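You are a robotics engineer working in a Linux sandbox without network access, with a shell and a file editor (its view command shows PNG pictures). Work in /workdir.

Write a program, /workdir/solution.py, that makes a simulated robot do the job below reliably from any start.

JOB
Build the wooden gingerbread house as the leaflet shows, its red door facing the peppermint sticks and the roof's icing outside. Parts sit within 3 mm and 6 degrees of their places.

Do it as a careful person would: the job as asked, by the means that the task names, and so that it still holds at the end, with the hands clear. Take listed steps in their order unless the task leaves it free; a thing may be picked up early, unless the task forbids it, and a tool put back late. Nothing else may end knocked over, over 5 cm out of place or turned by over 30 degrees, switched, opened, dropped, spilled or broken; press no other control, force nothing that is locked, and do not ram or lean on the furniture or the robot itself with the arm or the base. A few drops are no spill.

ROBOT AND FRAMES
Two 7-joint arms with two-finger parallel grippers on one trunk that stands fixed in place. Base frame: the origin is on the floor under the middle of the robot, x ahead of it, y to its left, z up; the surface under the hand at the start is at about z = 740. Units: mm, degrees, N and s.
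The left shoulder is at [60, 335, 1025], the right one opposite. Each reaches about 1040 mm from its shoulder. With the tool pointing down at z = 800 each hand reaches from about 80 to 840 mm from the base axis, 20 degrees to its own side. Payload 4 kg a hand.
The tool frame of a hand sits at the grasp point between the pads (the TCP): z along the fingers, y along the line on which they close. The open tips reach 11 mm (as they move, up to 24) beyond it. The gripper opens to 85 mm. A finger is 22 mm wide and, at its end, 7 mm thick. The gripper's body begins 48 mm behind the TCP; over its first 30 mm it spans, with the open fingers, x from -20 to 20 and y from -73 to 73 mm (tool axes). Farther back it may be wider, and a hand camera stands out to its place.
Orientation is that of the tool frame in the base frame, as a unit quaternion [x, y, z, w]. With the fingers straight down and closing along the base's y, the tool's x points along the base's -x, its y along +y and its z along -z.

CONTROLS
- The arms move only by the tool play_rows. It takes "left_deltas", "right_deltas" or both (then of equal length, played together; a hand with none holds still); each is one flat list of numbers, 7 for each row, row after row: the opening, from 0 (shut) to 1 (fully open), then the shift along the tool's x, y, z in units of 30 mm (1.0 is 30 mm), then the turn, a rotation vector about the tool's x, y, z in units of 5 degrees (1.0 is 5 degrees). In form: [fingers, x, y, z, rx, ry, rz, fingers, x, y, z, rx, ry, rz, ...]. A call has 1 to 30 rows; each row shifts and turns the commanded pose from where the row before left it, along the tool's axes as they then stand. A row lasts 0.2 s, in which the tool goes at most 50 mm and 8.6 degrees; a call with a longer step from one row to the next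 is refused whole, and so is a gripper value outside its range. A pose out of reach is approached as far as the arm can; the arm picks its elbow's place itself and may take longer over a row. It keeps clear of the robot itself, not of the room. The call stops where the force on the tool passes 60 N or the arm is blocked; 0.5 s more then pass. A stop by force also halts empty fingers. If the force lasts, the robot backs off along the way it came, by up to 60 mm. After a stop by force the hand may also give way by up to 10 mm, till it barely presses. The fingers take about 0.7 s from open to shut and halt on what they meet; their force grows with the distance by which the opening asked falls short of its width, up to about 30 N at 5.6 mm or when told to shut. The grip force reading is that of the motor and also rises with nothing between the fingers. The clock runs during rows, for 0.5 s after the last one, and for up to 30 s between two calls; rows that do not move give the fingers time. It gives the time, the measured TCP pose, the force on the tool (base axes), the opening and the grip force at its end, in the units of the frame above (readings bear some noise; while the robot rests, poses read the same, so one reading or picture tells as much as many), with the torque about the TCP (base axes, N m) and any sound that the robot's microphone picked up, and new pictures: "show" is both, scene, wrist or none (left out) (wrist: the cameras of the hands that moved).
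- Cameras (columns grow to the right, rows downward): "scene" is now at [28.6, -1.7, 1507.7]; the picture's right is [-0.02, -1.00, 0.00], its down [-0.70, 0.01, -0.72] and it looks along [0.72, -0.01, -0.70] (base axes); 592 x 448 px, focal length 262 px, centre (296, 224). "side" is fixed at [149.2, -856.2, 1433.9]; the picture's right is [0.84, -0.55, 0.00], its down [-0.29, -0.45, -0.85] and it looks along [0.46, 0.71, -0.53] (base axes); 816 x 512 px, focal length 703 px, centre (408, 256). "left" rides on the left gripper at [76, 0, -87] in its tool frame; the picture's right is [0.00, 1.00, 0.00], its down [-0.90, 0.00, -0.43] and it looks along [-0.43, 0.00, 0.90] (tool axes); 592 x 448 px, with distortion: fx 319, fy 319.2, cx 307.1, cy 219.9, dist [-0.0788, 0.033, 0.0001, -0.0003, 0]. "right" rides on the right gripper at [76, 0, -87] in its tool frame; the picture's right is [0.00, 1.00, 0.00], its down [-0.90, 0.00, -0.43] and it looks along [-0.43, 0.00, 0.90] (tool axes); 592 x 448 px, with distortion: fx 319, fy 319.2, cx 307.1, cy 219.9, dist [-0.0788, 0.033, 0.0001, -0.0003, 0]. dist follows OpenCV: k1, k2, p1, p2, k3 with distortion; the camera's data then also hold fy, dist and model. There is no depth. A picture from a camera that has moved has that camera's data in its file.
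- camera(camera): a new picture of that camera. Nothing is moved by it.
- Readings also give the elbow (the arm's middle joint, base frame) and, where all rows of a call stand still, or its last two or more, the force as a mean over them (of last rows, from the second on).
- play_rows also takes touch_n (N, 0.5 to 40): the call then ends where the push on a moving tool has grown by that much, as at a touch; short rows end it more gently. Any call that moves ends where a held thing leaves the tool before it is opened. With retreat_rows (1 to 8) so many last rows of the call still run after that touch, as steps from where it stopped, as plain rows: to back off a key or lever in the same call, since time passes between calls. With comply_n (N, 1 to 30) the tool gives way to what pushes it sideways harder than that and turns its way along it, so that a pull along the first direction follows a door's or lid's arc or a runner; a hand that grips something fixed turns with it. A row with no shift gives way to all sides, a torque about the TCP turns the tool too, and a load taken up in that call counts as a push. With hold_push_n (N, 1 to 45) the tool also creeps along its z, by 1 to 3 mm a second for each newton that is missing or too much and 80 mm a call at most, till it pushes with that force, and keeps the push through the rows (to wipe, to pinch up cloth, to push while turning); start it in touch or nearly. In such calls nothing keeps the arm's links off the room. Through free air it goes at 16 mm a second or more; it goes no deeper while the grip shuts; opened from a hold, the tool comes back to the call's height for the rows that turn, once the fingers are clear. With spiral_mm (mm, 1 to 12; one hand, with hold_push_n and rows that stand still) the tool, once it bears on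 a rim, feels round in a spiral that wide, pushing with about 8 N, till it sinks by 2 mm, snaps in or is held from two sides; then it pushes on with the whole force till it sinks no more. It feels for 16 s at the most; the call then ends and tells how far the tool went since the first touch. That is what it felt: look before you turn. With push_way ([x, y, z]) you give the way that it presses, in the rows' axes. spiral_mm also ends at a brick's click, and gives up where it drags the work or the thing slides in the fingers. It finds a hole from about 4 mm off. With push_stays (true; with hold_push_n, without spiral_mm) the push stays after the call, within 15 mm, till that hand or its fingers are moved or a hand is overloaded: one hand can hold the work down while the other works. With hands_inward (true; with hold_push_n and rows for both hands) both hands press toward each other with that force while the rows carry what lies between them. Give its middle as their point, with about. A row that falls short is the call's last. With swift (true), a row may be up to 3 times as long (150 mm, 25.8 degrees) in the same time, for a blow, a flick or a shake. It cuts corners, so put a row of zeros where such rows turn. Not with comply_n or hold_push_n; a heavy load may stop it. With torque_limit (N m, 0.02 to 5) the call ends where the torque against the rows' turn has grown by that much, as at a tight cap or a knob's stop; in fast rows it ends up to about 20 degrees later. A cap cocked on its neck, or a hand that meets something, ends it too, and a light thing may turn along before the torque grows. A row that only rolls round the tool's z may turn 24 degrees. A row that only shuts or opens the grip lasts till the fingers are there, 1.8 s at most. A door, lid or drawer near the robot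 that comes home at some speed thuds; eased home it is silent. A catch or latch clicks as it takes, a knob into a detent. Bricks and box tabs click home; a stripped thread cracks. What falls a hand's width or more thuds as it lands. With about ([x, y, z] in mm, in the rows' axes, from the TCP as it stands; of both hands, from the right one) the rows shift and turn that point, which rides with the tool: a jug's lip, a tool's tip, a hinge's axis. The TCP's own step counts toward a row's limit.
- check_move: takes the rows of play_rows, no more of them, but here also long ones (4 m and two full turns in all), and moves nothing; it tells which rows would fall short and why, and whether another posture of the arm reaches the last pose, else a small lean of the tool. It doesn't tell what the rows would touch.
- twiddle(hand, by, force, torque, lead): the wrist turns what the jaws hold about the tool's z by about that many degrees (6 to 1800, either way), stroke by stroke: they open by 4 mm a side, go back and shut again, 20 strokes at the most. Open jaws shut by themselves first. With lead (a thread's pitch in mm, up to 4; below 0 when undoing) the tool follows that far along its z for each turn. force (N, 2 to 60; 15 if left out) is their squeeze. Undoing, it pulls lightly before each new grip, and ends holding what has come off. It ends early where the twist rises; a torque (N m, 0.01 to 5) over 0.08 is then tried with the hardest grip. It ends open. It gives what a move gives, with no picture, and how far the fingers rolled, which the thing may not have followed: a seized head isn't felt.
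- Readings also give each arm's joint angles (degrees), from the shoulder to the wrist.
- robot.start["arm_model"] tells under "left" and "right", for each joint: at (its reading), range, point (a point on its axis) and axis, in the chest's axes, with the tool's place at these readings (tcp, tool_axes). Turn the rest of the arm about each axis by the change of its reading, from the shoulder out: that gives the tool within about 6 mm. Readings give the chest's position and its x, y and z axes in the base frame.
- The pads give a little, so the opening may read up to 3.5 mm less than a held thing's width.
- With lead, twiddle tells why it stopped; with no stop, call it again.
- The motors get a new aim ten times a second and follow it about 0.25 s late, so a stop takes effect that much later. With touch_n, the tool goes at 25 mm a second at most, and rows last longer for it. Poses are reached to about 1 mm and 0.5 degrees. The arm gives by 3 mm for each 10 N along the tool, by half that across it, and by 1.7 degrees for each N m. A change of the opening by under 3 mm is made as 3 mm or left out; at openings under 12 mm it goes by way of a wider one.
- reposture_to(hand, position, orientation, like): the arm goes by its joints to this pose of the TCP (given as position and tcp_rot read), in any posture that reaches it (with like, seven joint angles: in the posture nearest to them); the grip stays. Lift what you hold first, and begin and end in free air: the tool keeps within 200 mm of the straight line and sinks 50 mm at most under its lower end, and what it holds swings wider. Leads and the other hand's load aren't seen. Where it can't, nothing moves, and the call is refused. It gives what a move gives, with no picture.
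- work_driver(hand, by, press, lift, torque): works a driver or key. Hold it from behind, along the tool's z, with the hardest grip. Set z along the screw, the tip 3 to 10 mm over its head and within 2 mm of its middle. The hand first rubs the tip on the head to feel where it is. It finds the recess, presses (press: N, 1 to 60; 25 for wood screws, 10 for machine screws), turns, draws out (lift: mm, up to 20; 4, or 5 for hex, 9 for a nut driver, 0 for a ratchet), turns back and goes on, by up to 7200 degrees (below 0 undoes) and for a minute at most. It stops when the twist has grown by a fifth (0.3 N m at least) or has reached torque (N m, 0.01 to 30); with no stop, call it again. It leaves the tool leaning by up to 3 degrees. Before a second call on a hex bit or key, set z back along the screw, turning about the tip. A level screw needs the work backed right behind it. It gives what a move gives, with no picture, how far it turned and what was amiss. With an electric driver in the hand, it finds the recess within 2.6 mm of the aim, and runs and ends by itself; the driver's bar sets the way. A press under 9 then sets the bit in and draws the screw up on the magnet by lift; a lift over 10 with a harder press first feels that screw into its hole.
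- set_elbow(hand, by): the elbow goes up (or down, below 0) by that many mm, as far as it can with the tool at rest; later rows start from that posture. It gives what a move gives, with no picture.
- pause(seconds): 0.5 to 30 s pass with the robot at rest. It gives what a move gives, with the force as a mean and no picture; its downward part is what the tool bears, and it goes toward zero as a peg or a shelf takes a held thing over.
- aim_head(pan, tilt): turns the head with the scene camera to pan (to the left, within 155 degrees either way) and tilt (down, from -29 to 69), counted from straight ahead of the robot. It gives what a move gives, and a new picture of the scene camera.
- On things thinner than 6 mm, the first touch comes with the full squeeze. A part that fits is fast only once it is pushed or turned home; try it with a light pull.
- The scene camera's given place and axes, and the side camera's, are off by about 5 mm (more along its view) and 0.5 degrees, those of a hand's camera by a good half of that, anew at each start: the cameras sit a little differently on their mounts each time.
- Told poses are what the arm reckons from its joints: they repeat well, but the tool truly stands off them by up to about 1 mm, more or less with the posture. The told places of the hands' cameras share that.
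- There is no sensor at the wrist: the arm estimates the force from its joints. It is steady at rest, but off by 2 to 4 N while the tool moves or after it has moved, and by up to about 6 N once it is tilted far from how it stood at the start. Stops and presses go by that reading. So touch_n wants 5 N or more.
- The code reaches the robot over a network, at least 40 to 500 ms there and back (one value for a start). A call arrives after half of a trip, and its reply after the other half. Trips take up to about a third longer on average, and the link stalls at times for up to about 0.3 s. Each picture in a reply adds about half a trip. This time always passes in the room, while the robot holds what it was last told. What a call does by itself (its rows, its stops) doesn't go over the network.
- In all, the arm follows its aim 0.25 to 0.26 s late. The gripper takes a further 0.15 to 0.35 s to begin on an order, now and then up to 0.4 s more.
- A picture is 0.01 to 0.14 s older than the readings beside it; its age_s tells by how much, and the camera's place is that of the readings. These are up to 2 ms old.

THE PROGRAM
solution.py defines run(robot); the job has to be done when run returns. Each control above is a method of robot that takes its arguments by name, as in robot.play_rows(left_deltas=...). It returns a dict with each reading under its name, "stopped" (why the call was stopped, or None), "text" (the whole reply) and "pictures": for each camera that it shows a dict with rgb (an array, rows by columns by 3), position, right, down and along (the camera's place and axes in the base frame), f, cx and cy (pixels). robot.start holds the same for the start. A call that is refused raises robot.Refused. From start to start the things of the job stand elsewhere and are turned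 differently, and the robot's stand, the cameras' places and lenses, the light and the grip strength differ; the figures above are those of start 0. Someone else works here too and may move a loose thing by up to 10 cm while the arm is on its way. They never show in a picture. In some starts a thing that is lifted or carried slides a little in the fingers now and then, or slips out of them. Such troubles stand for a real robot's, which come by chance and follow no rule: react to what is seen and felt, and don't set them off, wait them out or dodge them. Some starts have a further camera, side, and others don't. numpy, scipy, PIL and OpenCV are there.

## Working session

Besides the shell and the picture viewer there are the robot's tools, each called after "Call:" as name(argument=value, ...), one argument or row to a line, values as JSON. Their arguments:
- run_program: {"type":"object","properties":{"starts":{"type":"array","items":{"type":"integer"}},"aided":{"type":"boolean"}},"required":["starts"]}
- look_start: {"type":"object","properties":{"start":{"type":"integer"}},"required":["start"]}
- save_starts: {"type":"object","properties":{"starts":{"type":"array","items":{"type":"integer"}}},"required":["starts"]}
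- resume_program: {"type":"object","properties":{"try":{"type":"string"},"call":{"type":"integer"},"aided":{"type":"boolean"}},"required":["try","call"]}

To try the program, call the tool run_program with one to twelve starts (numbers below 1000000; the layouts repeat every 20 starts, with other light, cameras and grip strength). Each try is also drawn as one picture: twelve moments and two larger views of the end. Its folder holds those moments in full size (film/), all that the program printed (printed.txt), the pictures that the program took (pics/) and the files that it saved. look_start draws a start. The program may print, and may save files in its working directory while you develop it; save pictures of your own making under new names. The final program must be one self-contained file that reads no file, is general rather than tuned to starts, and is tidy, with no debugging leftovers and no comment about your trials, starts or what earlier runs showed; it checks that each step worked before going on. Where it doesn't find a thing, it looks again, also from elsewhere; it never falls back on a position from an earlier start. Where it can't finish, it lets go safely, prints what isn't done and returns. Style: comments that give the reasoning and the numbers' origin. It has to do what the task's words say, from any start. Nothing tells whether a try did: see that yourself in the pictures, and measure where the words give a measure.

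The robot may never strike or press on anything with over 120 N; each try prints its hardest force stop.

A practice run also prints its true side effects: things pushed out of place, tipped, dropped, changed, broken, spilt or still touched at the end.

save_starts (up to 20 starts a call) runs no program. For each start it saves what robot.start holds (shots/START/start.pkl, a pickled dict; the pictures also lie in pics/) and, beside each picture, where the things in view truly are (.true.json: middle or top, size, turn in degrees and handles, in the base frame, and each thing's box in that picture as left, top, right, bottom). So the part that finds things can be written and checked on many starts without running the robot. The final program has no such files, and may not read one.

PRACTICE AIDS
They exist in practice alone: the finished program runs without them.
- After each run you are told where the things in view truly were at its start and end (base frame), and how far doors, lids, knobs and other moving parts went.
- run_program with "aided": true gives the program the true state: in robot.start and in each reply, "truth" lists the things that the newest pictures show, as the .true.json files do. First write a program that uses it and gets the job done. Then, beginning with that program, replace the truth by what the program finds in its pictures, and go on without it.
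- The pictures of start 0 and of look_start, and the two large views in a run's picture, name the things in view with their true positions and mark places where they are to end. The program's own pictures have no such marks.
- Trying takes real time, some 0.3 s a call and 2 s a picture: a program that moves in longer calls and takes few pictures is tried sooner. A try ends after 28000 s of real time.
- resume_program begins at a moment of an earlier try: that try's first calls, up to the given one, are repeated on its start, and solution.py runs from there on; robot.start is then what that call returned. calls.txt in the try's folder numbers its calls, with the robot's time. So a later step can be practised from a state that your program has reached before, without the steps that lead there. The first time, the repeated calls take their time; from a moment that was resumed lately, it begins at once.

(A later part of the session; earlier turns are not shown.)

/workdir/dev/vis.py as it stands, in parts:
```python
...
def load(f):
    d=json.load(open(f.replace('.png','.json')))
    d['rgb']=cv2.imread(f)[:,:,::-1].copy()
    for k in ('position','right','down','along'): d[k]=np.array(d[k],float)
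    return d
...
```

View /tmp/a.png

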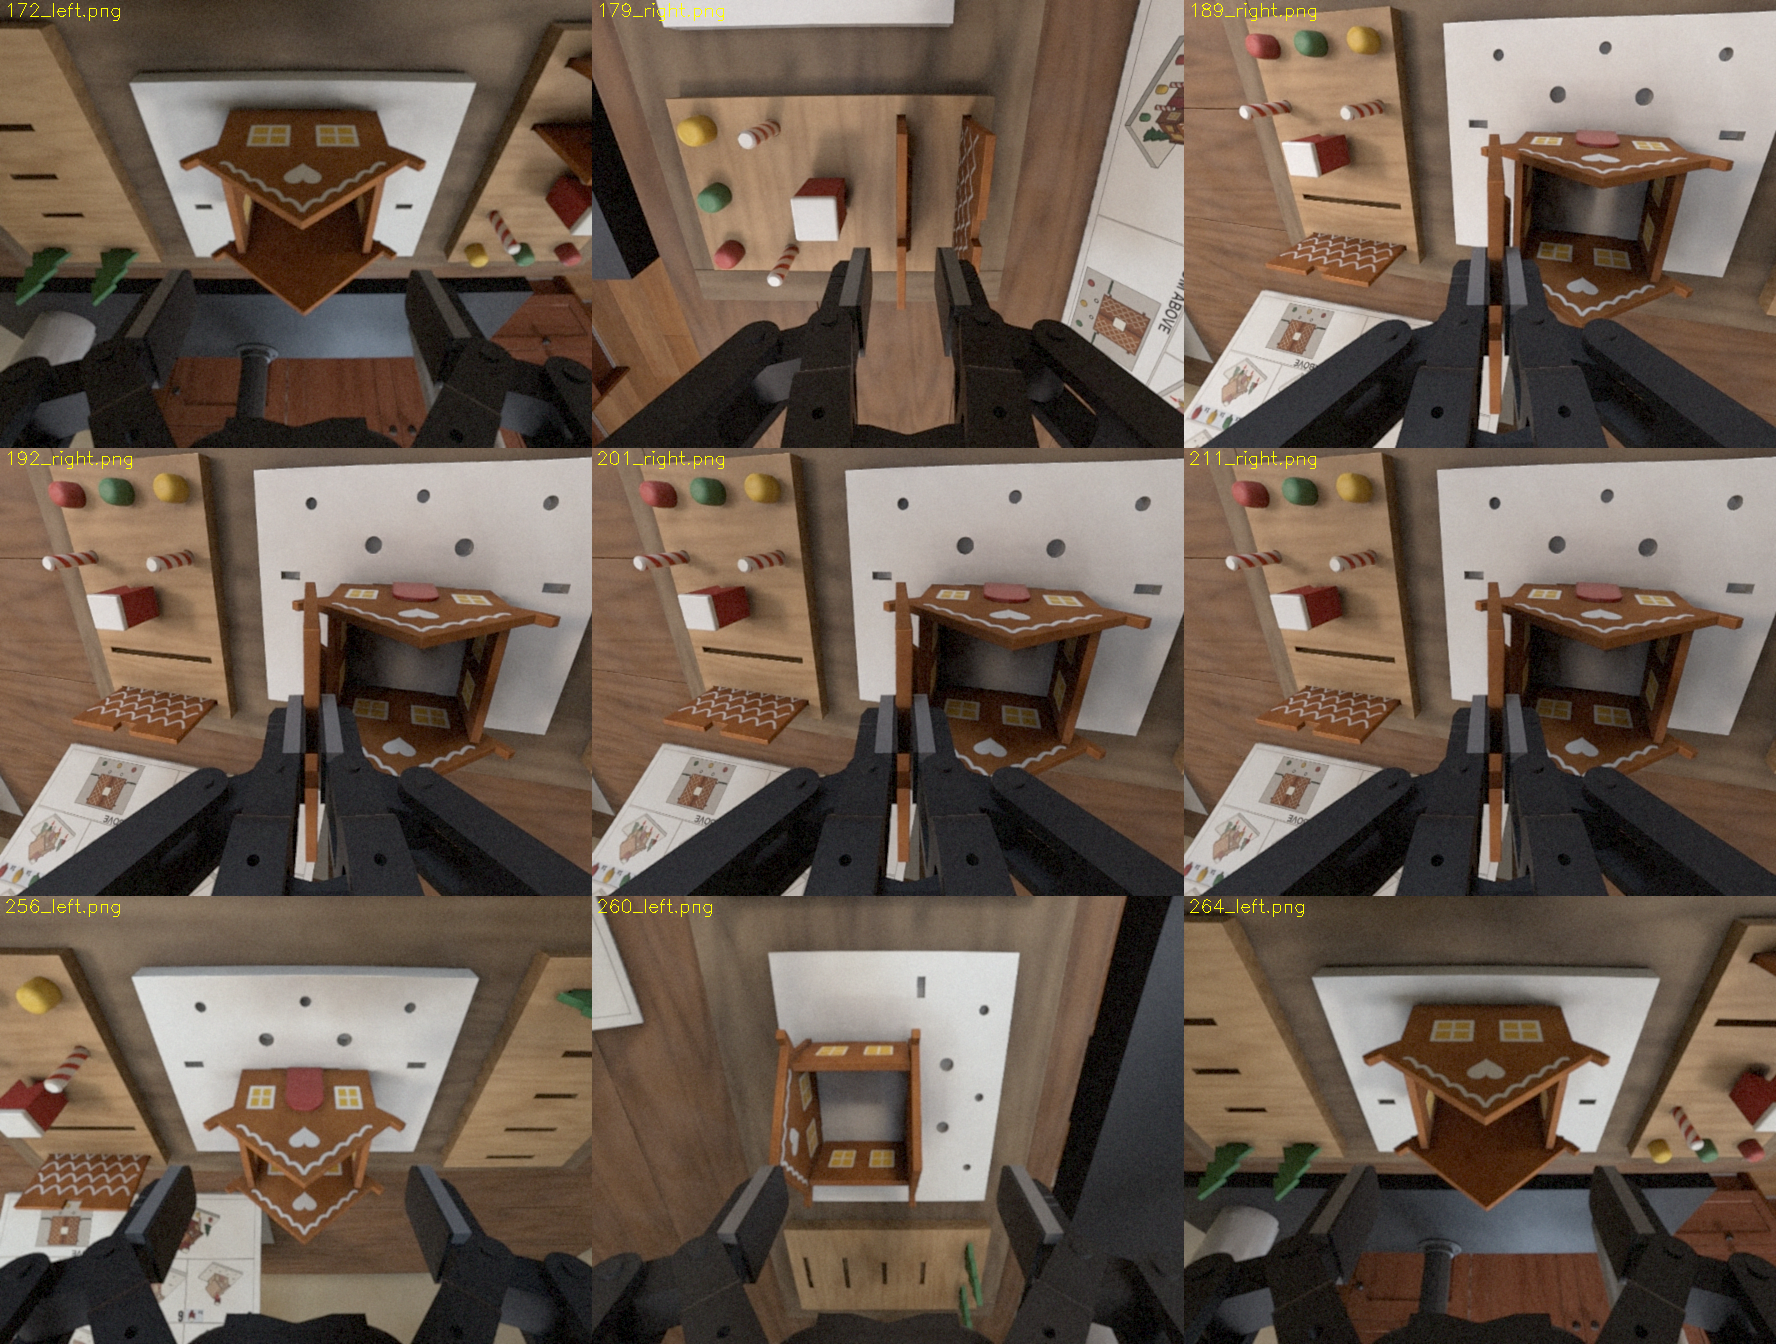

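```bash
cd /workdir && ls runs/025_start99/pics | grep png | sed -n 33,42p | tr '\n' ' '; cat > /tmp/c.py <<'E'
import cv2,numpy as np,glob,json
def ld(f):
    im=cv2.imread(f); im=(255*(im/255.)**0.6).astype(np.uint8); im=cv2.resize(im[110:448,250:380],None,fx=3,fy=3,interpolation=cv2.INTER_CUBIC); cv2.putText(im,f.split('/')[3][:3]+' '+f.split('/')[-1],(4,16),0,0.6,(0,255,255),1); print(f,json.load(open(f[:-3]+'json'))['position']); return im
g=sorted(glob.glob('/workdir/runs/025_start99/pics/*_right.png'))
g=[f for f in g if 180<int(f.split('/')[-1][:3])<200][:2]
fs=['/workdir/runs/024_start99/pics/%d_right.png'%n for n in (189,192,211)]+g[-1:]
cv2.imwrite('/tmp/a.png',np.hstack([ld(f) for f in fs]))
E
python /tmp/c.py
```

```text
189_right.png 192_right.png 201_right.png 206_right.png 216_right.png 219_right.png 228_right.png 232_right.png 236_right.png 241_right.png /workdir/runs/024_start99/pics/189_right.png [333.2, -113.1, 1042.8]
/workdir/runs/024_start99/pics/192_right.png [332.7, -113.5, 1030.1]
/workdir/runs/024_start99/pics/211_right.png [331.9, -112.9, 1029.3]
/workdir/runs/025_start99/pics/192_right.png [332.3, -113.7, 1029.5]
```

View /tmp/a.png

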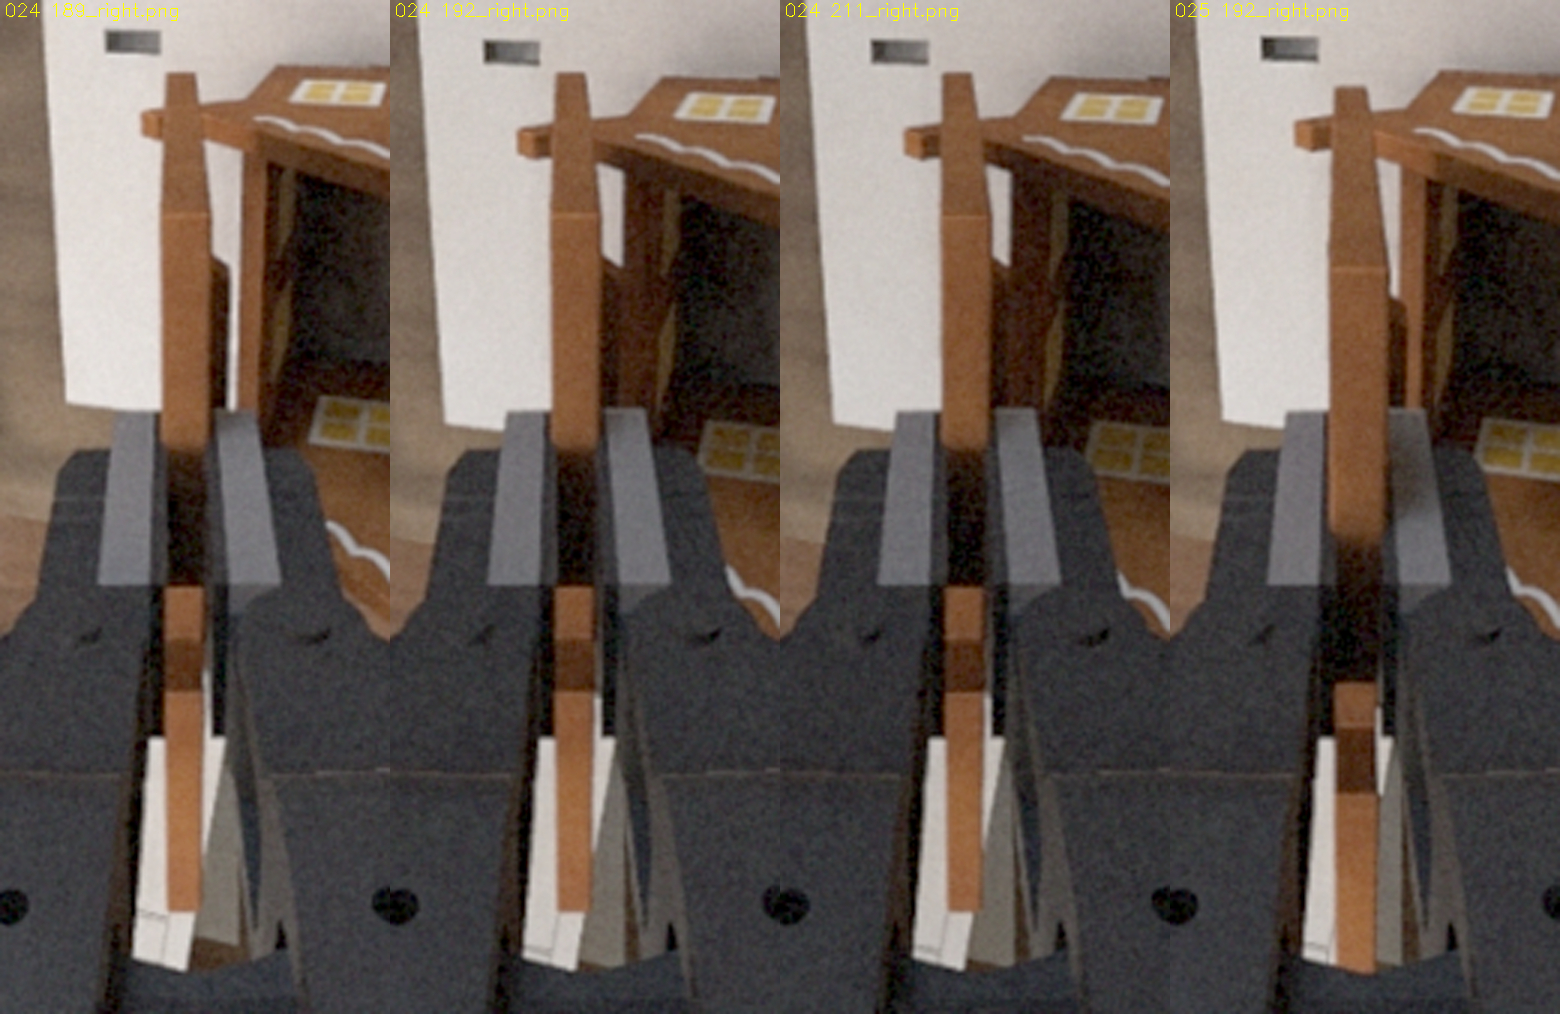

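```bash
cd /workdir && sed -n 1,260p src/c_vision.py; cat dev/lib.py
```

```text
# ---------------------------------------------------------------- seeing

PIXEL_CENTRE = 0.5      # the cameras' data count from the first pixel's corner, OpenCV from its middle


class View:
    """A picture with its camera. The camera's told pose is corrected by `world` and by `mount`."""

    def __init__(self, picture, mount=np.eye(4), white=(200, 200, 200), world=np.eye(4)):
        self.hands = []     # as they stood when it was taken
        axes = np.array([picture[k] for k in ('right', 'down', 'along')], float).T
        self.told = world @ pose(picture['position'], Rotation.from_matrix(axes).as_matrix())
        self.pose = self.told @ mount
        self.focal = vec(picture['f'], picture.get('fy', picture['f']))
        self.centre = vec(picture['cx'], picture['cy']) - PIXEL_CENTRE
        self.dist = np.array(picture.get('dist', np.zeros(5)), float)
        self.raw = np.asarray(picture['rgb'], np.float32)
        self.rgb = cv2.GaussianBlur(self.raw, (0, 0), 0.6) * (200 / np.array(white, np.float32))
        self.size = np.array(self.rgb.shape[1::-1])

    def distort(self, x, y):
        k1, k2, p1, p2, k3 = self.dist
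        r2 = np.minimum(x * x + y * y, 4)
        gain = 1 + r2 * (k1 + r2 * (k2 + r2 * k3))
        return x * gain + 2 * p1 * x * y + p2 * (r2 + 2 * x * x), y * gain + p1 * (r2 + 2 * y * y) + 2 * p2 * x * y

    def project(self, points):
        local = apply(inverse(self.pose), points)
        depth = np.maximum(local[..., 2], 1e-3)
        return np.stack(self.distort(local[..., 0] / depth, local[..., 1] / depth), -1) * self.focal + self.centre

    def rays(self, pixels):
        aim = (pixels - self.centre) / self.focal
        flat = aim.copy()
        for _ in range(6):
            flat += aim - np.stack(self.distort(flat[..., 0], flat[..., 1]), -1)
        return unit(np.concatenate([flat, np.ones_like(flat[..., :1])], -1)) @ self.pose[:3, :3].T

    def shows(self, pixels, margin=2):
        return ((pixels > margin) & (pixels < self.size - 1 - margin)).all(-1)

    def sample(self, pixels, image=None):
        """The picture's values at these pixels (at most 30000 by 30000 of them)."""
        image = self.rgb if image is None else image
        grid = np.clip(pixels, -10, 5000).astype(np.float32).reshape(len(pixels), -1, 2)
        values = cv2.remap(image, grid, None, cv2.INTER_LINEAR, borderMode=cv2.BORDER_REPLICATE)
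        return values.reshape(pixels.shape[:-1] + image.shape[2:])


def cast(view, pixels, bodies):
    """What these pixels ought to show: distance, index of the body (or -1), paint and colour."""
    rays = view.rays(pixels)
    distance = np.full(len(rays), 1e5)
    owner = np.full(len(rays), -1)
    paint = np.full(len(rays), PAINT['room'])
    upward = np.ones(len(rays))
    for index, body in enumerate(bodies):
        T, shape = body.pose, body.shape
        eye = apply(inverse(T), view.pose[:3, 3])
        to_middle = body.middle - view.pose[:3, 3]
        beyond = to_middle @ to_middle - shape.radius ** 2
        near = np.flatnonzero(rays @ to_middle > np.sqrt(beyond)) if beyond > 0 else np.arange(len(rays))
        if not len(near):
            continue
        local = rays[near] @ T[:3, :3]
        for solid in shape.solids:
            height = solid.planes[:, :3] @ eye + solid.planes[:, 3]
            facing = height > 0
            if not facing.any():
                continue
            closing = -solid.planes[:, :3] @ local.T
            entries = height[facing, None] / np.maximum(closing[facing], 1e-9)
            enter = entries.max(0)
            leave = (height[~facing, None] / np.minimum(closing[~facing], -1e-9)).min(0)
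            hit = np.flatnonzero((enter < leave) & (enter < distance[near]))
            rows = near[hit]
            distance[rows], owner[rows], paint[rows] = enter[hit], index, solid.paint
            upward[rows] = (solid.planes[facing, :3] @ T[2, :3])[entries[:, hit].argmax(0)]
        if shape.prints:
            hit = np.flatnonzero(owner[near] == index)
            paints = paint[near[hit]]
            for figure in shape.prints:
                figure.paint_over(eye + local[hit] * distance[near[hit], None], paints)
            paint[near[hit]] = paints
    # The light comes from above: upright faces show about 0.6 of a top face's brightness.
    return distance, owner, paint, COLOURS[paint] * (0.62 + 0.38 * np.maximum(upward, -0.5))[:, None]


def tint_first(contrast):
    """Plays down brightness, which shadows change, against tint, which they don't."""
    return contrast - 0.6 * contrast.mean(-1, keepdims=True)


class Edges:
    """The edges of some bodies that a view ought to show, and the like edges near them in its picture."""

    CANDIDATES = 3

    def __init__(self, view, bodies, scene, reach):
        self.view, scene = view, scene + view.hands
        points = np.vstack([apply(b.pose, b.shape.edges[:, :3]) for b in bodies])
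        ways, faces = (np.vstack([b.shape.edges[:, k:k + 3] @ b.pose[:3, :3].T for b in bodies]) for k in (3, 6))
        pixels = view.project(points)
        tangent = view.project(points + ways) - pixels
        sight = points - view.pose[:3, 3]
        distance = np.linalg.norm(sight, axis=1)
        # Edges that point at the camera tell nothing, nor do prints seen edge-on;
        # of the rest, one point in 3 px is enough.
        speed = np.linalg.norm(tangent, axis=1)
        spacing = np.concatenate([np.full(len(b.shape.edges), b.shape.spacing) for b in bodies])
        keep = view.shows(pixels, 4) & (speed * distance > 0.25 * view.focal[0])
        keep &= ~faces.any(1) | (abs((faces * sight).sum(1)) > 0.15 * distance)
        keep &= (np.arange(len(points)) * 0.618034) % 1 < speed * spacing / 3
        keep[keep] = cast(view, pixels[keep], scene)[0] > distance[keep] - 0.3
        points, pixels, normal = points[keep], pixels[keep], unit(tangent[keep])[:, ::-1] * (-1, 1)
        # Only clean steps count, with one colour for 1.7 px on either side.
        beside = pixels[:, None] + vec(-1.7, -0.4, 0.4, 1.7)[:, None] * normal[:, None]
        _, _, paint, colour = cast(view, beside.reshape(-1, 2), scene)
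        colour = colour.reshape(-1, 4, 3)
        contrast = tint_first((colour[:, 2] - colour[:, 1]) / (colour[:, 2] + colour[:, 1]))
        wider = tint_first((colour[:, 3] - colour[:, 0]) / (colour[:, 3] + colour[:, 0]))
        strength = np.linalg.norm(contrast, axis=1)
        keep = (strength > 0.1) & (np.linalg.norm(wider - contrast, axis=1) < 0.5 * strength)
        keep &= (paint.reshape(-1, 4) != PAINT['hand']).all(1)      # the hands are modelled too roughly
        self.points, self.pixels, self.normal = points[keep], pixels[keep], normal[keep]
        self.count = keep.sum()
        self.found = self.merit = np.zeros((0, self.CANDIDATES))
        if self.count:
            self.search(contrast[keep], reach)

    def search(self, contrast, reach):
        """Looks across each edge, `reach` px either way, for steps of the expected colour."""
        across = np.arange(-reach - 2, reach + 2.1, 0.5)
        line = self.pixels[:, None] + across[:, None] * self.normal[:, None]
        tangent = self.normal[:, None, ::-1] * (1, -1)
        profile = sum(self.view.sample(line + k * tangent) for k in (-1.2, 0, 1.2)) / 3
        before, after = profile[:, :-6], profile[:, 6:]
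        strength = np.linalg.norm(contrast, axis=1, keepdims=True)
        seen = tint_first((after - before) / (after + before + 16))
        agreeing = (seen * contrast[:, None]).sum(2) / strength
        # A step counts fully from half the expected strength on, and less the more its colour differs.
        merit = np.clip(agreeing / np.minimum(0.5 * strength, 0.15), 0, 1)
        merit *= (agreeing / (np.linalg.norm(seen, axis=2) + 0.01)) ** 2
        # It lies where the slope peaks, which a parabola through three samples gives to a fraction of a pixel.
        level = (after + before).mean(1) + 16
        slope = ((profile[:, 5:-1] - profile[:, 1:-5]) * (tint_first(contrast) / level)[:, None]).sum(2)
        left, middle, right = slope[:, :-2], slope[:, 1:-1], slope[:, 2:]
        merit = np.where((middle > left) & (middle >= right) & (merit[:, 1:-1] > 0.25), merit[:, 1:-1], 0)
        place = across[4:-4] + 0.25 * (left - right) / np.minimum(left + right - 2 * middle, -1e-9)
        best = np.argsort(-merit * (1 - 0.3 * abs(across[4:-4]) / reach), axis=1)[:, :self.CANDIDATES]
        self.found, self.merit = np.take_along_axis(place, best, 1), np.take_along_axis(merit, best, 1)

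    def rates(self, frame):
        """How many px each edge moves across itself per mm and degree of a step in `frame`."""
        moved = (apply(frame @ step_pose(step) @ inverse(frame), self.points) for step in np.eye(6) * 0.02)
        return np.stack([((self.view.project(p) - self.pixels) * self.normal).sum(1) / 0.02 for p in moved], 1)


class Fit:
    """Moves a body, with what rides on it, till its edges lie on those in the pictures.

    `doubt` is how far off it may be (mm and degrees, along and about the axes of `frame`).
    Afterwards `match` is the share of its edges that were found within a pixel, `count` their
    number, `step` the move and `information` the inverse covariance that the pictures alone give.
    """

    NOISE = 1.0     # px; about three times the scatter, as neighbours on an edge err alike

    def __init__(self, body, views, scene, doubt, frame=None, riders=(), reaches=(6, 3)):
        start = body.pose
        frame = start if frame is None else frame
        prior = np.diag(1 / np.array(doubt, float) ** 2)
        self.step, self.match, self.count, self.information = np.zeros(6), 0.0, 0, np.zeros((6, 6))
        for reach in reaches:
            self.edges = [Edges(view, [body, *riders], scene, reach) for view in views]
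            self.count = sum(e.count for e in self.edges)
            if self.count < 8:
                self.match = 0.0
                break
            rates = np.vstack([e.rates(frame @ step_pose(self.step)) for e in self.edges])
            found = np.vstack([e.found for e in self.edges])
            merit = np.vstack([e.merit for e in self.edges])
            self.step = self.step + self.solve(rates, found, merit, prior, reach)
            body.put(frame @ step_pose(self.step) @ inverse(frame) @ start, body.parent)

    def solve(self, rates, found, merit, prior, reach):
        """Weighted least squares, in which each edge's pull narrows on its nearest candidate."""
        change = np.zeros(6)
        for width in np.r_[np.geomspace(0.7 * reach, 0.6, 10), 0.6, 0.6]:
            miss = found - (rates @ change)[:, None]
            like = merit * np.exp(-0.5 * (miss / width) ** 2)
            share = like / (like.sum(1, keepdims=True) + 0.15)
            weight = 1 / max(self.NOISE, width) ** 2
            self.information = weight * (rates.T * share.sum(1)) @ rates
            pull = weight * rates.T @ (share * found).sum(1) - prior @ self.step
            change = np.linalg.solve(self.information + prior, pull)
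        self.match = ((merit > 0) & (abs(miss) < 1)).any(1).mean()
        return change


def sweep(view, body, riders, span, turns, step):
    """Slides and turns a flat holder to where the picture is most like it; gives the likeness (-1 to 1).

    The pattern is the holder with its parts and a 25 mm rim of the board, as this view would show them.
    """
    T, shape = body.pose, body.shape
    # A golden-ratio lattice has no rows that could line up with the holder's edges.
    lattice = np.outer(np.arange(700) + 0.5, (1 / 700, 0.618034, 0)) % 1
    pixels = view.project(apply(T, (shape.low - 25 + lattice * (shape.high - shape.low + 50)) * (1, 1, 0)))
    ground = Body('ground', Shape([box('board', (-400, 400), (-400, 400), (-30, shape.low[2]))]), T)
    distance, owner, _, colour = cast(view, pixels, [ground, body, *riders])
    points = apply(inverse(T), view.pose[:3, 3] + view.rays(pixels) * distance[:, None])[owner >= 0]
    pattern = tint_first(np.log(colour[owner >= 0]))
    blur = 0.4 * step * view.focal[0] / np.linalg.norm(T[:3, 3] - view.pose[:3, 3])
    image = tint_first(np.log(cv2.GaussianBlur(view.rgb, (0, 0), blur) + 10))
    grid = np.stack(np.meshgrid(*(np.arange(0, n, 4.0) for n in view.size)), -1)
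    free = (cast(view, grid.reshape(-1, 2), view.hands)[1] < 0).reshape(grid.shape[:2]).astype(np.float32)
    offsets = np.arange(-span, span + 0.1, step)
    offsets = np.array([(x, y, 0) for x in offsets for y in offsets])
    best = -1.0
    for yaw in turns:
        at = view.project(apply(T @ turn(z=yaw), points) + offsets[:, None])
        weight = (view.shows(at) * view.sample(at / 4, free))[..., None]
        total = weight.sum(1, keepdims=True) + 1
        seen = view.sample(at, image)
        seen, expected = (c - (c * weight).sum(1, keepdims=True) / total for c in (seen, pattern))
        likeness = (weight * seen * expected).sum((1, 2)) / np.sqrt(
            (weight * seen ** 2).sum((1, 2)) * (weight * expected ** 2).sum((1, 2)) + 1e-6)
        likeness *= np.minimum(1, total[:, 0, 0] / (0.45 * len(points)))
        if likeness.max() > best:
            best = likeness.max()
            body.put(pose(offsets[likeness.argmax()]) @ T @ turn(z=yaw), None)
    return best


class Evidence:
    """How much likelier each pixel of a view is under each of a part's paints than under the known scene."""

    def __init__(self, view, part, scene):
        self.view = view
        grid = np.stack(np.meshgrid(*(np.arange(0, n, 2.0) for n in view.size)), -1)
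        expected = cast(view, grid.reshape(-1, 2), scene + view.hands)
        depth, _, paint, colour = (column.reshape(grid.shape[:2] + column.shape[1:]) for column in expected)
        mute = np.isin(paint, (PAINT['hand'], PAINT['room']))
        self.depth = np.where(cv2.dilate(mute.astype(np.uint8), np.ones((5, 5))), 0, depth)
        rgb = view.rgb[::2, ::2]
        # The known scene gets the benefit of a few pixels' doubt, and any pixel may be some unknown thing.
        known = np.max([self.likelihood(rgb, np.roll(colour, (a, b), (0, 1)), 0.05)
                        for a in (-1, 0, 1) for b in (-1, 0, 1)], 0)
        known = np.maximum(known, -3)
        # A stick's white sides take on the tint of what is near; it is then known by its stripes.
        least = -2.5
        if part.kind == 'stick':
            unexpected = self.stripiness(rgb) - cv2.dilate(self.stripiness(colour), np.ones((3, 3)))
            least = np.clip(unexpected / 0.012 - 2.5, least, 2)
        self.gains = np.zeros((len(PAINTS), *known.shape), np.float32)
        for number in np.unique(part.shape.skin[2]):
            gain = np.maximum(self.likelihood(rgb, 0.9 * COLOURS[number], 0.08) - known, least)
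import glob,pickle,json,time
for f in sorted(glob.glob('/workdir/src/[a-y]_*.py')): exec(compile(open(f).read(),f,'exec'),globals())
np.set_printoptions(suppress=True, precision=2, linewidth=200)
def loadpic(f):
    d=json.load(open(f.replace('.png','.json'))); d['rgb']=cv2.imread(f)[:,:,::-1].copy(); return d
def draw(view, edges=(), sc=2, gamma=0.8, crop=None):
    im=(255*(np.clip(view.raw[:,:,::-1],0,255)/255.)**gamma).astype(np.uint8)
    im=cv2.resize(im,None,fx=sc,fy=sc,interpolation=cv2.INTER_CUBIC)
    for e in edges:
        if e.view is not view: continue
        for p,f,m in zip(e.pixels,e.found,e.merit):
            ok=((m>0)&(abs(f)<1)).any()
            cv2.circle(im,tuple(np.round(((p+.5)*sc-.5)*16).astype(int)),16,(0,255,0) if ok else (255,0,255),-1,cv2.LINE_AA,4)
    if crop: im=im[crop[1]*sc:crop[3]*sc,crop[0]*sc:crop[2]*sc]
    return im
def render(view, scene):
    u,v=np.meshgrid(np.arange(view.size[0]),np.arange(view.size[1]))
    d,o,p,c=cast(view,np.c_[u.ravel(),v.ravel()].astype(float),scene)
    return c.reshape(*u.shape,3)[:,:,::-1].astype(np.uint8), o.reshape(u.shape)
def mont(ims,cols,out):
    h=max(i.shape[0] for i in ims); w=max(i.shape[1] for i in ims)
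    ims=[cv2.copyMakeBorder(i,0,h-i.shape[0],0,w-i.shape[1],0) for i in ims]
    while len(ims)%cols: ims.append(np.zeros_like(ims[0]))
    cv2.imwrite(out,np.vstack([np.hstack(ims[r:r+cols]) for r in range(0,len(ims),cols)]))
def label(im,t):
    im=np.ascontiguousarray(im); cv2.putText(im,str(t),(4,14),0,0.5,(0,255,255),1); return im
def rectify(view,T,ur,vr,res=8,grid=10,gamma=0.7):
    """plane x=0 of T, y to the right (flipped if seen from -x), z up"""
    us=np.arange(ur[0],ur[1],1/res);vs=np.arange(vr[1],vr[0],-1/res)
    U,V=np.meshgrid(us,vs)
    q=view.project(apply(T,np.stack([0*U,U,V],-1))).astype(np.float32)
    im=cv2.remap(view.raw[:,:,::-1],q,None,cv2.INTER_CUBIC)
    im=(255*(np.clip(im,0,255)/255.)**gamma).astype(np.uint8)
    if grid:
        ov=im.copy()
        for a in np.arange(np.ceil(ur[0]/grid)*grid,ur[1],grid):
            x=int(round((a-ur[0])*res)); cv2.line(ov,(x,0),(x,im.shape[0]),(255,255,0),1)
            for o in (im,ov): cv2.putText(o,str(int(a)),(x+2,12),0,0.4,(0,255,255),1)
        for a in np.arange(np.ceil(vr[0]/grid)*grid,vr[1],grid):
            y=int(round((vr[1]-a)*res)); cv2.line(ov,(0,y),(im.shape[1],y),(255,255,0),1)
            for o in (im,ov): cv2.putText(o,str(int(a)),(2,y-2),0,0.4,(0,255,255),1)
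        im=cv2.addWeighted(im,0.75,ov,0.25,0)
    return im
def records(run):
    out=[]
    with open(f'/workdir/runs/{run}/rec.pkl','rb') as f:
        while True:
            try: n,kw,r=pickle.load(f)
            except EOFError: break
            if isinstance(r,dict) and r.get('pictures'):
                for p in r['pictures'].values(): p['rgb']=cv2.imdecode(p['rgb'],-1)
            out.append((n,kw,r))
    return out
def pictures(run):
    """list of dict(cam,pic,tool{left,right},width{},truth)"""
    out=[];last=None
    for i,(n,kw,r) in enumerate(records(run)):
        if not isinstance(r,dict): continue
        if 'left_position' in r: last=r
        if n!='start':
            for cam,p in (r.get('pictures') or {}).items():
                out.append(dict(call=i,cam=cam,pic=p,truth=r.get('truth'),tool={a:pose(last[a+'_position'],Rotation.from_quat(last[a+'_tcp_rot']).as_matrix()) for a in ('left','right')},width={a:last[a+'_grip_width'] for a in ('left','right')}))
    return out
```

```bash
cd /workdir && grep -n "def roof" -A16 src/b_models.py; grep -n "class Shape" -A62 src/b_models.py; for f in runs/0{16,17,18,19,20,21,23,25}_*/log.txt; do [ -f $f ] && awk -v f=$f '/look_at_load (left|right)/{getline; nm=$4" "$5" "$6} /-> look_at_load/{ if ($5>2||$5<-2) print f, $1, nm, $5}' $f; done | sed 's/runs.//; s/.log.txt//' | head -70; ls runs | sed 's/_.*//' | uniq -c | tail -12 | tr '\n' ' '; ls dev
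```

```text
230:def roof():
231-    """A panel with a notch for the chimney, icing on its front and a batten on its back."""
232-    top = ROOF_LENGTH - TAB
233-    u = np.linspace(-3, 3, 61)
234-    icing = [('icing', stroke(np.c_[19.6 * u, 54.5 - 15.8 * row - 10.2 * abs(np.sin(np.pi * (u + row / 2)))], 2.7))
235-             for row in range(4)]
236-    batten = Solid('ginger', *(np.insert(rectangle(-y, y, 23.5, 31.5), 0, x, 1) for x, y in ((3, 41), (8, 38))))
237-    ridge = [box('ginger', (-3, 3), y, (top - 11, top)) for y in ((-62.3, -9.5), (9.5, 62.3))]
238-    return Shape([box('ginger', (-3, 3), (-62.3, 62.3), (-TAB, top - 11)), batten, *ridge], [Print(0, -3, *icing)])
239-
240-
241-def chimney():
242-    """Its underside is cut to straddle the ridge; the tenon goes into the panels' notches."""
243-    half = [(0, 17.5), (16, 4.5), (16, 47), (0, 47)]
244-    return Shape([prism('brick', half, -14.8, 14.8), prism('brick', mirrored(half), -14.8, 14.8),
245-                  box('brick', (-8, 8), (-7, 7), (-TAB, 17.5)),
246-                  box('icing', (-15.2, 15.2), (-16.2, 16.2), (47, 51.5))], spacing=1)
126:class Shape:
127-    """Convex solids with prints on them."""
128-
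129-    def __init__(self, solids, prints=(), spacing=1.5):
130-        self.solids, self.prints, self.spacing = solids, prints, spacing
131-        self.corners = np.vstack([s.corners for s in solids])
132-        self.low, self.high = self.corners.min(0), self.corners.max(0)
133-        self.middle = (self.low + self.high) / 2
134-        self.radius = np.linalg.norm(self.corners - self.middle, axis=1).max()
135-
136-    @functools.cached_property
137-    def edges(self):
138-        """Points along all edges and the direction at each; and for flat prints the face's normal, else zeros."""
139-        pieces = [(*along(piece.lines, self.spacing), piece.normal) for piece in (*self.solids, *self.prints)]
140-        return np.vstack([np.c_[points, ways, np.tile(normal, (len(ways), 1))] for points, ways, normal in pieces])
141-
142-    @functools.cached_property
143-    def frame(self):
144-        """Points along the solids' edges: where two convex solids meet, an edge of one is in the other."""
145-        points = along([line for solid in self.solids for line in solid.lines], max(3, self.radius / 40))[0]
146-        points = np.vstack([self.corners, points])
147-        return points[np.unique(np.round(points / 2), axis=0, return_index=True)[1]]
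148-
149-    @functools.cached_property
150-    def skin(self):
151-        """Points strewn over the outside, one for each SKIN square mm, with their normals and paints."""
152-        random = np.random.default_rng(0)
153-        pieces = []
154-        for solid in self.solids:
155-            hull = ConvexHull(solid.corners)
156-            facets = solid.corners[hull.simplices]
157-            areas = np.linalg.norm(np.cross(facets[:, 1] - facets[:, 0], facets[:, 2] - facets[:, 0]), axis=1)
158-            chosen = random.choice(len(areas), int(hull.area / SKIN), p=areas / areas.sum())
159-            points = (facets[chosen] * random.dirichlet((1, 1, 1), len(chosen))[..., None]).sum(1)
160-            pieces.append((points, hull.equations[chosen, :3], np.full(len(chosen), solid.paint)))
161-        points, normals, paints = (np.concatenate(column) for column in zip(*pieces))
162-        for figure in self.prints:
163-            figure.paint_over(points, paints)
164-        outside = random.permutation(np.flatnonzero(self.heights(points + 0.2 * normals) > 0))
165-        return points[outside], normals[outside], paints[outside]
166-
167-    def heights(self, points):
168-        """How far each point is outside (a little too little off corners); below 0 it is inside."""
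169-        return np.min([(s.planes[:, :3] @ points.T + s.planes[:, 3:]).max(0) for s in self.solids], axis=0)
170-
171-    def gap(self, points, limit):
172-        """How near these points come, if nearer than `limit`."""
173-        reach = max(limit, 0)
174-        points = points[((points > self.low - reach) & (points < self.high + reach)).all(1)]
175-        return min(limit, self.heights(points).min()) if len(points) else limit
176-
177-
178-def tab(width, paint='ginger'):
179-    """A plate's tab; its end is chamfered by 1 mm."""
180-    levels = ((1, -TAB), (0, 1 - TAB), (0, 0))
181-    return Solid(paint, *(np.c_[rectangle(c - PLATE / 2, PLATE / 2 - c, c - width / 2, width / 2 - c), np.full(4, z)]
182-                          for c, z in levels))
183-
184-
185-def windows(near, far, low, high):
186-    """Two windows, one on each side: a white frame with four yellow panes."""
187-    figures = []
188-    y, z = (near + far) / 2, (low + high) / 2
016_start47 [210 right roof panel 17.8369276912199
016_start47 [250 left roof panel 18.016502620458255
016_start50 [61 window gable match 2.180451460225413
016_start54 [61 window gable match 2.124380348184445
016_start58 [198 left roof panel 15.203169005984137
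018_start30 [92 window gable match 2.3384761677604047
018_start30 [118 door gable match 3.755861362212272
018_start30 [224 left roof panel 2.3525894225135744
018_start31 [57 window gable match 9.872208156969236
018_start32 [246 left wall match 7.883187988210466
019_start34 [124 window gable match 2.5994902579984682
019_start34 [888 left tree match 2.782994596272829
019_start36 [718 left tree match 5.740404133272023
020_start37 [187 left roof panel 2.610563654428688
020_start55 [57 window gable match 5.36785172640316
020_start55 [132 left wall match 5.0726488278969555
020_start55 [168 right roof panel 2.073360483597071
020_start56 [103 right wall match 7.802241007188172
021_start32 [201 right wall match 4.231643383562528
021_start33 [92 window gable match 8.581669828926806
021_start33 [471 left roof panel 2.1847407156489
023_start60 [163 right roof panel 15.323131092454332
023_start60 [357 red gumdrop match 3.5675701823502095
023_start63 [57 window gable match 4.267839064773284
023_start63 [151 left wall match 3.6440005343772555
023_start63 [211 left roof panel 2.1034291858959477
023_start70 [57 window gable match 2.4715854192670577
023_start70 [103 right wall match 3.1694822287787474
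023_start71 [103 right wall match 14.959096259447847
023_start71 [325 right tree match 8.788592529567836
023_start73 [57 window gable match 2.692081711165997
023_start74 [203 left roof panel 12.951469746689781
023_start74 [311 left tree match 4.538445257386343
023_start75 [295 left tree match 11.44304628868474
025_start99 [298 left tree match 16.09713132325612
      1 014       6 015      12 016       2 017       3 018       4 019       4 020       4 021      10 022       8 023      10 024       1 025 P.json
base.py
both.sh
cal.py
dbg.py
drop.py
e1.py
e2.py
e3.py
e4.py
e5.py
e6.py
e7.py
ed.py
found.pkl
last.py
lg.sh
lib.py
logm.py
mk.sh
mkhold.py
mkload.py
mksmp.py
mont.py
mounts.pkl
old_e_arm.py
pv.py
r1.py
r2.py
rec.py
replay.py
shapes.py
smp.py
smp2.py
t1.py
t10.py
t11.py
t12.py
t13.py
t14.py
t15.py
t16.py
t17.py
t18.py
t19.py
t2.py
t20.py
t21.py
t22.py
t23.py
t24.py
t25.py
t26.py
t27.py
t28.py
t29.py
t3.py
t30.py
t31.py
t32.py
t33.py
t34.py
t35.py
t36.py
t37.py
t38.py
t39.py
t4.py
t40.py
t41.py
t42.py
t5.py
t6.py
t7.py
t8.py
t9.py
tr.py
vis.py
```

```bash
cd /workdir && cat dev/mkload.py; grep -l "load" dev/t*.py; cat dev/replay.py; ls -la *.pkl dev/*.pkl /tmp/*.pkl 2>/dev/null; nproc; free -g | head -2
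```

```text
exec(open('/workdir/dev/lib.py').read()); exec(open('/workdir/dev/replay.py').read())
import sys,re
# held parts just before they go in, straight from the record: nominal grasp, truth from the picture
out=[]
for run in sorted(glob.glob('/workdir/runs/01[5-9]*'))[int(sys.argv[1])::2]:
    run=run.split('/')[-1]
    try: job=replay(run,46)
    except Exception as e: print(run,e); continue
    R=job.robot.R; L=open(f'runs/{run}/log.txt').read().split('\n'); handed=set(); placed=[]
    for i,l in enumerate(L):
        m=re.match(r'\[(\d+) \d+\] +(.*)',l)
        if not m: continue
        c,t=int(m[1]),m[2]
        if t.startswith('fetch'): handed.add(t[6:])
        if t.startswith(('insert','lay_roof')): name=t.split(' ',2)[2]
        if t.startswith('look_at_load') and name not in handed and R[c+2][0]=='camera':
            a=job.left if 'left' in t else job.right; r=R[c+2][2]; last=R[c+1][2]; pic=r['pictures'][a.name]
            out.append(dict(run=run,call=c+2,name=name,arm=a.name,pic={**pic,'rgb':cv2.imencode('.png',pic['rgb'])[1]},cal=(a.mount,a.white,a.world),width=last[a.name+'_grip_width'],base=job.kit.base.pose,truth=r['truth']))
pickle.dump(out,open('/tmp/load%s.pkl'%sys.argv[1],'wb')); print(len(out))
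dev/t1.py
dev/t10.py
dev/t11.py
dev/t12.py
dev/t13.py
dev/t17.py
dev/t18.py
dev/t2.py
dev/t22.py
dev/t26.py
dev/t27.py
dev/t31.py
dev/t34.py
dev/t35.py
dev/t36.py
dev/t37.py
dev/t38.py
dev/t7.py
dev/t8.py
# replays a recorded run through the current library; job is left at the state of call `upto`
class Stop(BaseException): pass
class Replay:
    class Refused(Exception): pass
    def __init__(s, run, upto):
        s.R = records(run); s.start = s.R[0][2]; s.k = 0; s.upto = upto
    def __getattr__(s, name):
        def call(**kw):
            while True:
                if s.k >= s.upto or s.k + 1 >= len(s.R): raise Stop()
                s.k += 1
                n, k, r = s.R[s.k]
                if n == name: break
                if name == 'check_move': s.k -= 1; return dict(text='')
                if n != 'check_move': print('MISMATCH', s.k, n, name); raise Stop()
            if isinstance(r, tuple): raise s.Refused(r[1])
            return r
        return call
VIEWS = {}
def replay(run, upto):
    robot = Replay(run, upto); job = Job(robot)
    look = job.look
    def look2(arm):
        v = look(arm); VIEWS[robot.k] = v; return v
    job.look = look2
    try: job.build()
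    except Stop: pass
    return job
def keep_state(job, name):
    B = [job.kit.board, *job.kit.holders, *job.kit.parts]
    pickle.dump(([(b.name, b.local, b.parent.name if b.parent else None, getattr(b, 'state', None)) for b in B],
                 {k: (v.__dict__ | dict(hands=[(h.shape.corners[:, 1].max(), h.pose) for h in v.hands])) for k, v in list(VIEWS.items())[-8:]}), open(name, 'wb'))
-rw-r--r-- 1 agent agent 13330119 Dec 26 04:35 /tmp/h1.pkl
-rw-r--r-- 1 agent agent 13604597 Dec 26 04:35 /tmp/h2.pkl
-rw-r--r-- 1 agent agent   385784 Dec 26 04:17 /tmp/light_009_start0.pkl
-rw-r--r-- 1 agent agent   385804 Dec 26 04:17 /tmp/light_009_start15.pkl
-rw-r--r-- 1 agent agent   346334 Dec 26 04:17 /tmp/light_009_start16.pkl
-rw-r--r-- 1 agent agent   346393 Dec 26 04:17 /tmp/light_009_start19.pkl
-rw-r--r-- 1 agent agent    28678 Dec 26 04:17 /tmp/light_011_start20.pkl
-rw-r--r-- 1 agent agent    36320 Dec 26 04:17 /tmp/light_011_start39.pkl
-rw-r--r-- 1 agent agent  1444597 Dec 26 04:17 /tmp/light_012_start39.pkl
-rw-r--r-- 1 agent agent   935701 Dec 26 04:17 /tmp/light_013_start21.pkl
-rw-r--r-- 1 agent agent   264633 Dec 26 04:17 /tmp/light_013_start22.pkl
-rw-r--r-- 1 agent agent   915767 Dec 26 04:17 /tmp/light_013_start24.pkl
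-rw-r--r-- 1 agent agent  1248733 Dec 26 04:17 /tmp/light_013_start25.pkl
-rw-r--r-- 1 agent agent   483679 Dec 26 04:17 /tmp/light_013_start26.pkl
-rw-r--r-- 1 agent agent  1290869 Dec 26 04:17 /tmp/light_013_start27.pkl
-rw-r--r-- 1 agent agent  1262211 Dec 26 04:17 /tmp/light_013_start28.pkl
-rw-r--r-- 1 agent agent  1246250 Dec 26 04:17 /tmp/light_013_start29.pkl
-rw-r--r-- 1 agent agent  2409421 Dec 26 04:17 /tmp/light_014_start26.pkl
-rw-r--r-- 1 agent agent  2540883 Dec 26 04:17 /tmp/light_015_start40.pkl
-rw-r--r-- 1 agent agent  2722375 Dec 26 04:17 /tmp/light_015_start41.pkl
-rw-r--r-- 1 agent agent  1465304 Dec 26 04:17 /tmp/light_015_start42.pkl
-rw-r--r-- 1 agent agent  1439234 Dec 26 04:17 /tmp/light_015_start43.pkl
-rw-r--r-- 1 agent agent  2921277 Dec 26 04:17 /tmp/light_015_start44.pkl
-rw-r--r-- 1 agent agent  1344268 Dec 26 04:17 /tmp/light_015_start45.pkl
-rw-r--r-- 1 agent agent 26424966 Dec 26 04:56 /tmp/load0.pkl
-rw-r--r-- 1 agent agent 19849662 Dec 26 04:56 /tmp/load1.pkl
-rw-r--r-- 1 agent agent 14392061 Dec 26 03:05 /tmp/smp_013_start21.pkl
-rw-r--r-- 1 agent agent  2399764 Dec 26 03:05 /tmp/smp_013_start22.pkl
-rw-r--r-- 1 agent agent 14392085 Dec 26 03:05 /tmp/smp_013_start24.pkl
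-rw-r--r-- 1 agent agent 11993760 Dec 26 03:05 /tmp/smp_013_start25.pkl
-rw-r--r-- 1 agent agent 11993769 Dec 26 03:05 /tmp/smp_013_start27.pkl
-rw-r--r-- 1 agent agent 11993751 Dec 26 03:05 /tmp/smp_013_start28.pkl
-rw-r--r-- 1 agent agent 11993769 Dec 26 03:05 /tmp/smp_013_start29.pkl
-rw-r--r-- 1 agent agent     5523 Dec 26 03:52 dev/found.pkl
-rw-r--r-- 1 agent agent     1508 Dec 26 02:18 dev/mounts.pkl
2
               total        used        free      shared  buff/cache   available
Mem:               3           0           3           0           0           3
```

```bash
cd /workdir && grep -l "/tmp/load" dev/*.py; for f in $(grep -l "/tmp/load" dev/t*.py | tail -2); do echo "== $f"; cat $f; done; ls runs/0{15,16,17,18,19,20,21,23,25}_*/rec.pkl | wc -l; df -h /tmp /workdir | tail -2; python - <<'E'
import pickle
d=pickle.load(open('/tmp/load0.pkl','rb')); print(len(d)); print(d[0]['truth'][0])
E
```

```text
dev/mkload.py
dev/t31.py
== dev/t31.py
exec(open('/workdir/dev/lib.py').read())
import sys
KEY={'wall': 'side wall', 'roof': 'roof', 'stick': 'stick', 'tree': 'tree'}
class R: start=pickle.load(open('shots/0/start.pkl','rb'))
E={}
for s in pickle.load(open('/tmp/load%s.pkl'%sys.argv[1],'rb')):
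    job=Job(R()); job.lay_out(s['base']); kit=job.kit; arm=job.left if s['arm']=='left' else job.right
    v=View({**s['pic'],'rgb':cv2.imdecode(s['pic']['rgb'],-1)},*s['cal'])
    arm.hand.local=v.told@inverse(Arm.CAMERA); arm.hand.shape=gripper(round(s['width'])); v.hands=[arm.hand]
    for p in kit.parts:
        if p.name==s['name']: break
        p.parent,p.local,p.state=kit.base,p.place,'placed'
    g=placing_grasps(p,arm.side)[0]; p.parent,p.local,p.state=arm.hand,inverse(g.pose),'held'; arm.load,arm.grasp=p,g
    job.look=lambda a:v; job.follow=lambda *a:None
    c=[t['centre'] for t in s['truth'] or [] if KEY.get(p.kind,p.name) in t['name']]
    if not c: continue
    t=min(c,key=lambda t:np.linalg.norm(t-p.middle)); before=t-p.middle
    if np.linalg.norm(before)>25: continue
    slid=job.look_at_load(arm); e=t-p.middle; E.setdefault(p.kind,[]).append(np.r_[before,e])
    if np.linalg.norm(e[:2])>2 or abs(e[2])>3 or np.linalg.norm(before)>3: print(s['run'],s['call'],p.name,'before',before.round(1),'after',e.round(1))
for k,e in E.items(): print(k,len(e),np.sqrt((np.array(e)**2).mean(0)))
44
/dev/vda        252G  6.4G   75G   8% /
/dev/vda        252G  6.4G   75G   8% /
76
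{'name': 'door gable', 'centre': [482.0, 0.0, 857.0], 'size': [153.0, 9.0, 130.0], 'yaw': -90.0, 'tilt': 0, 'foot_top_z': [792.0, 922.0]}
```

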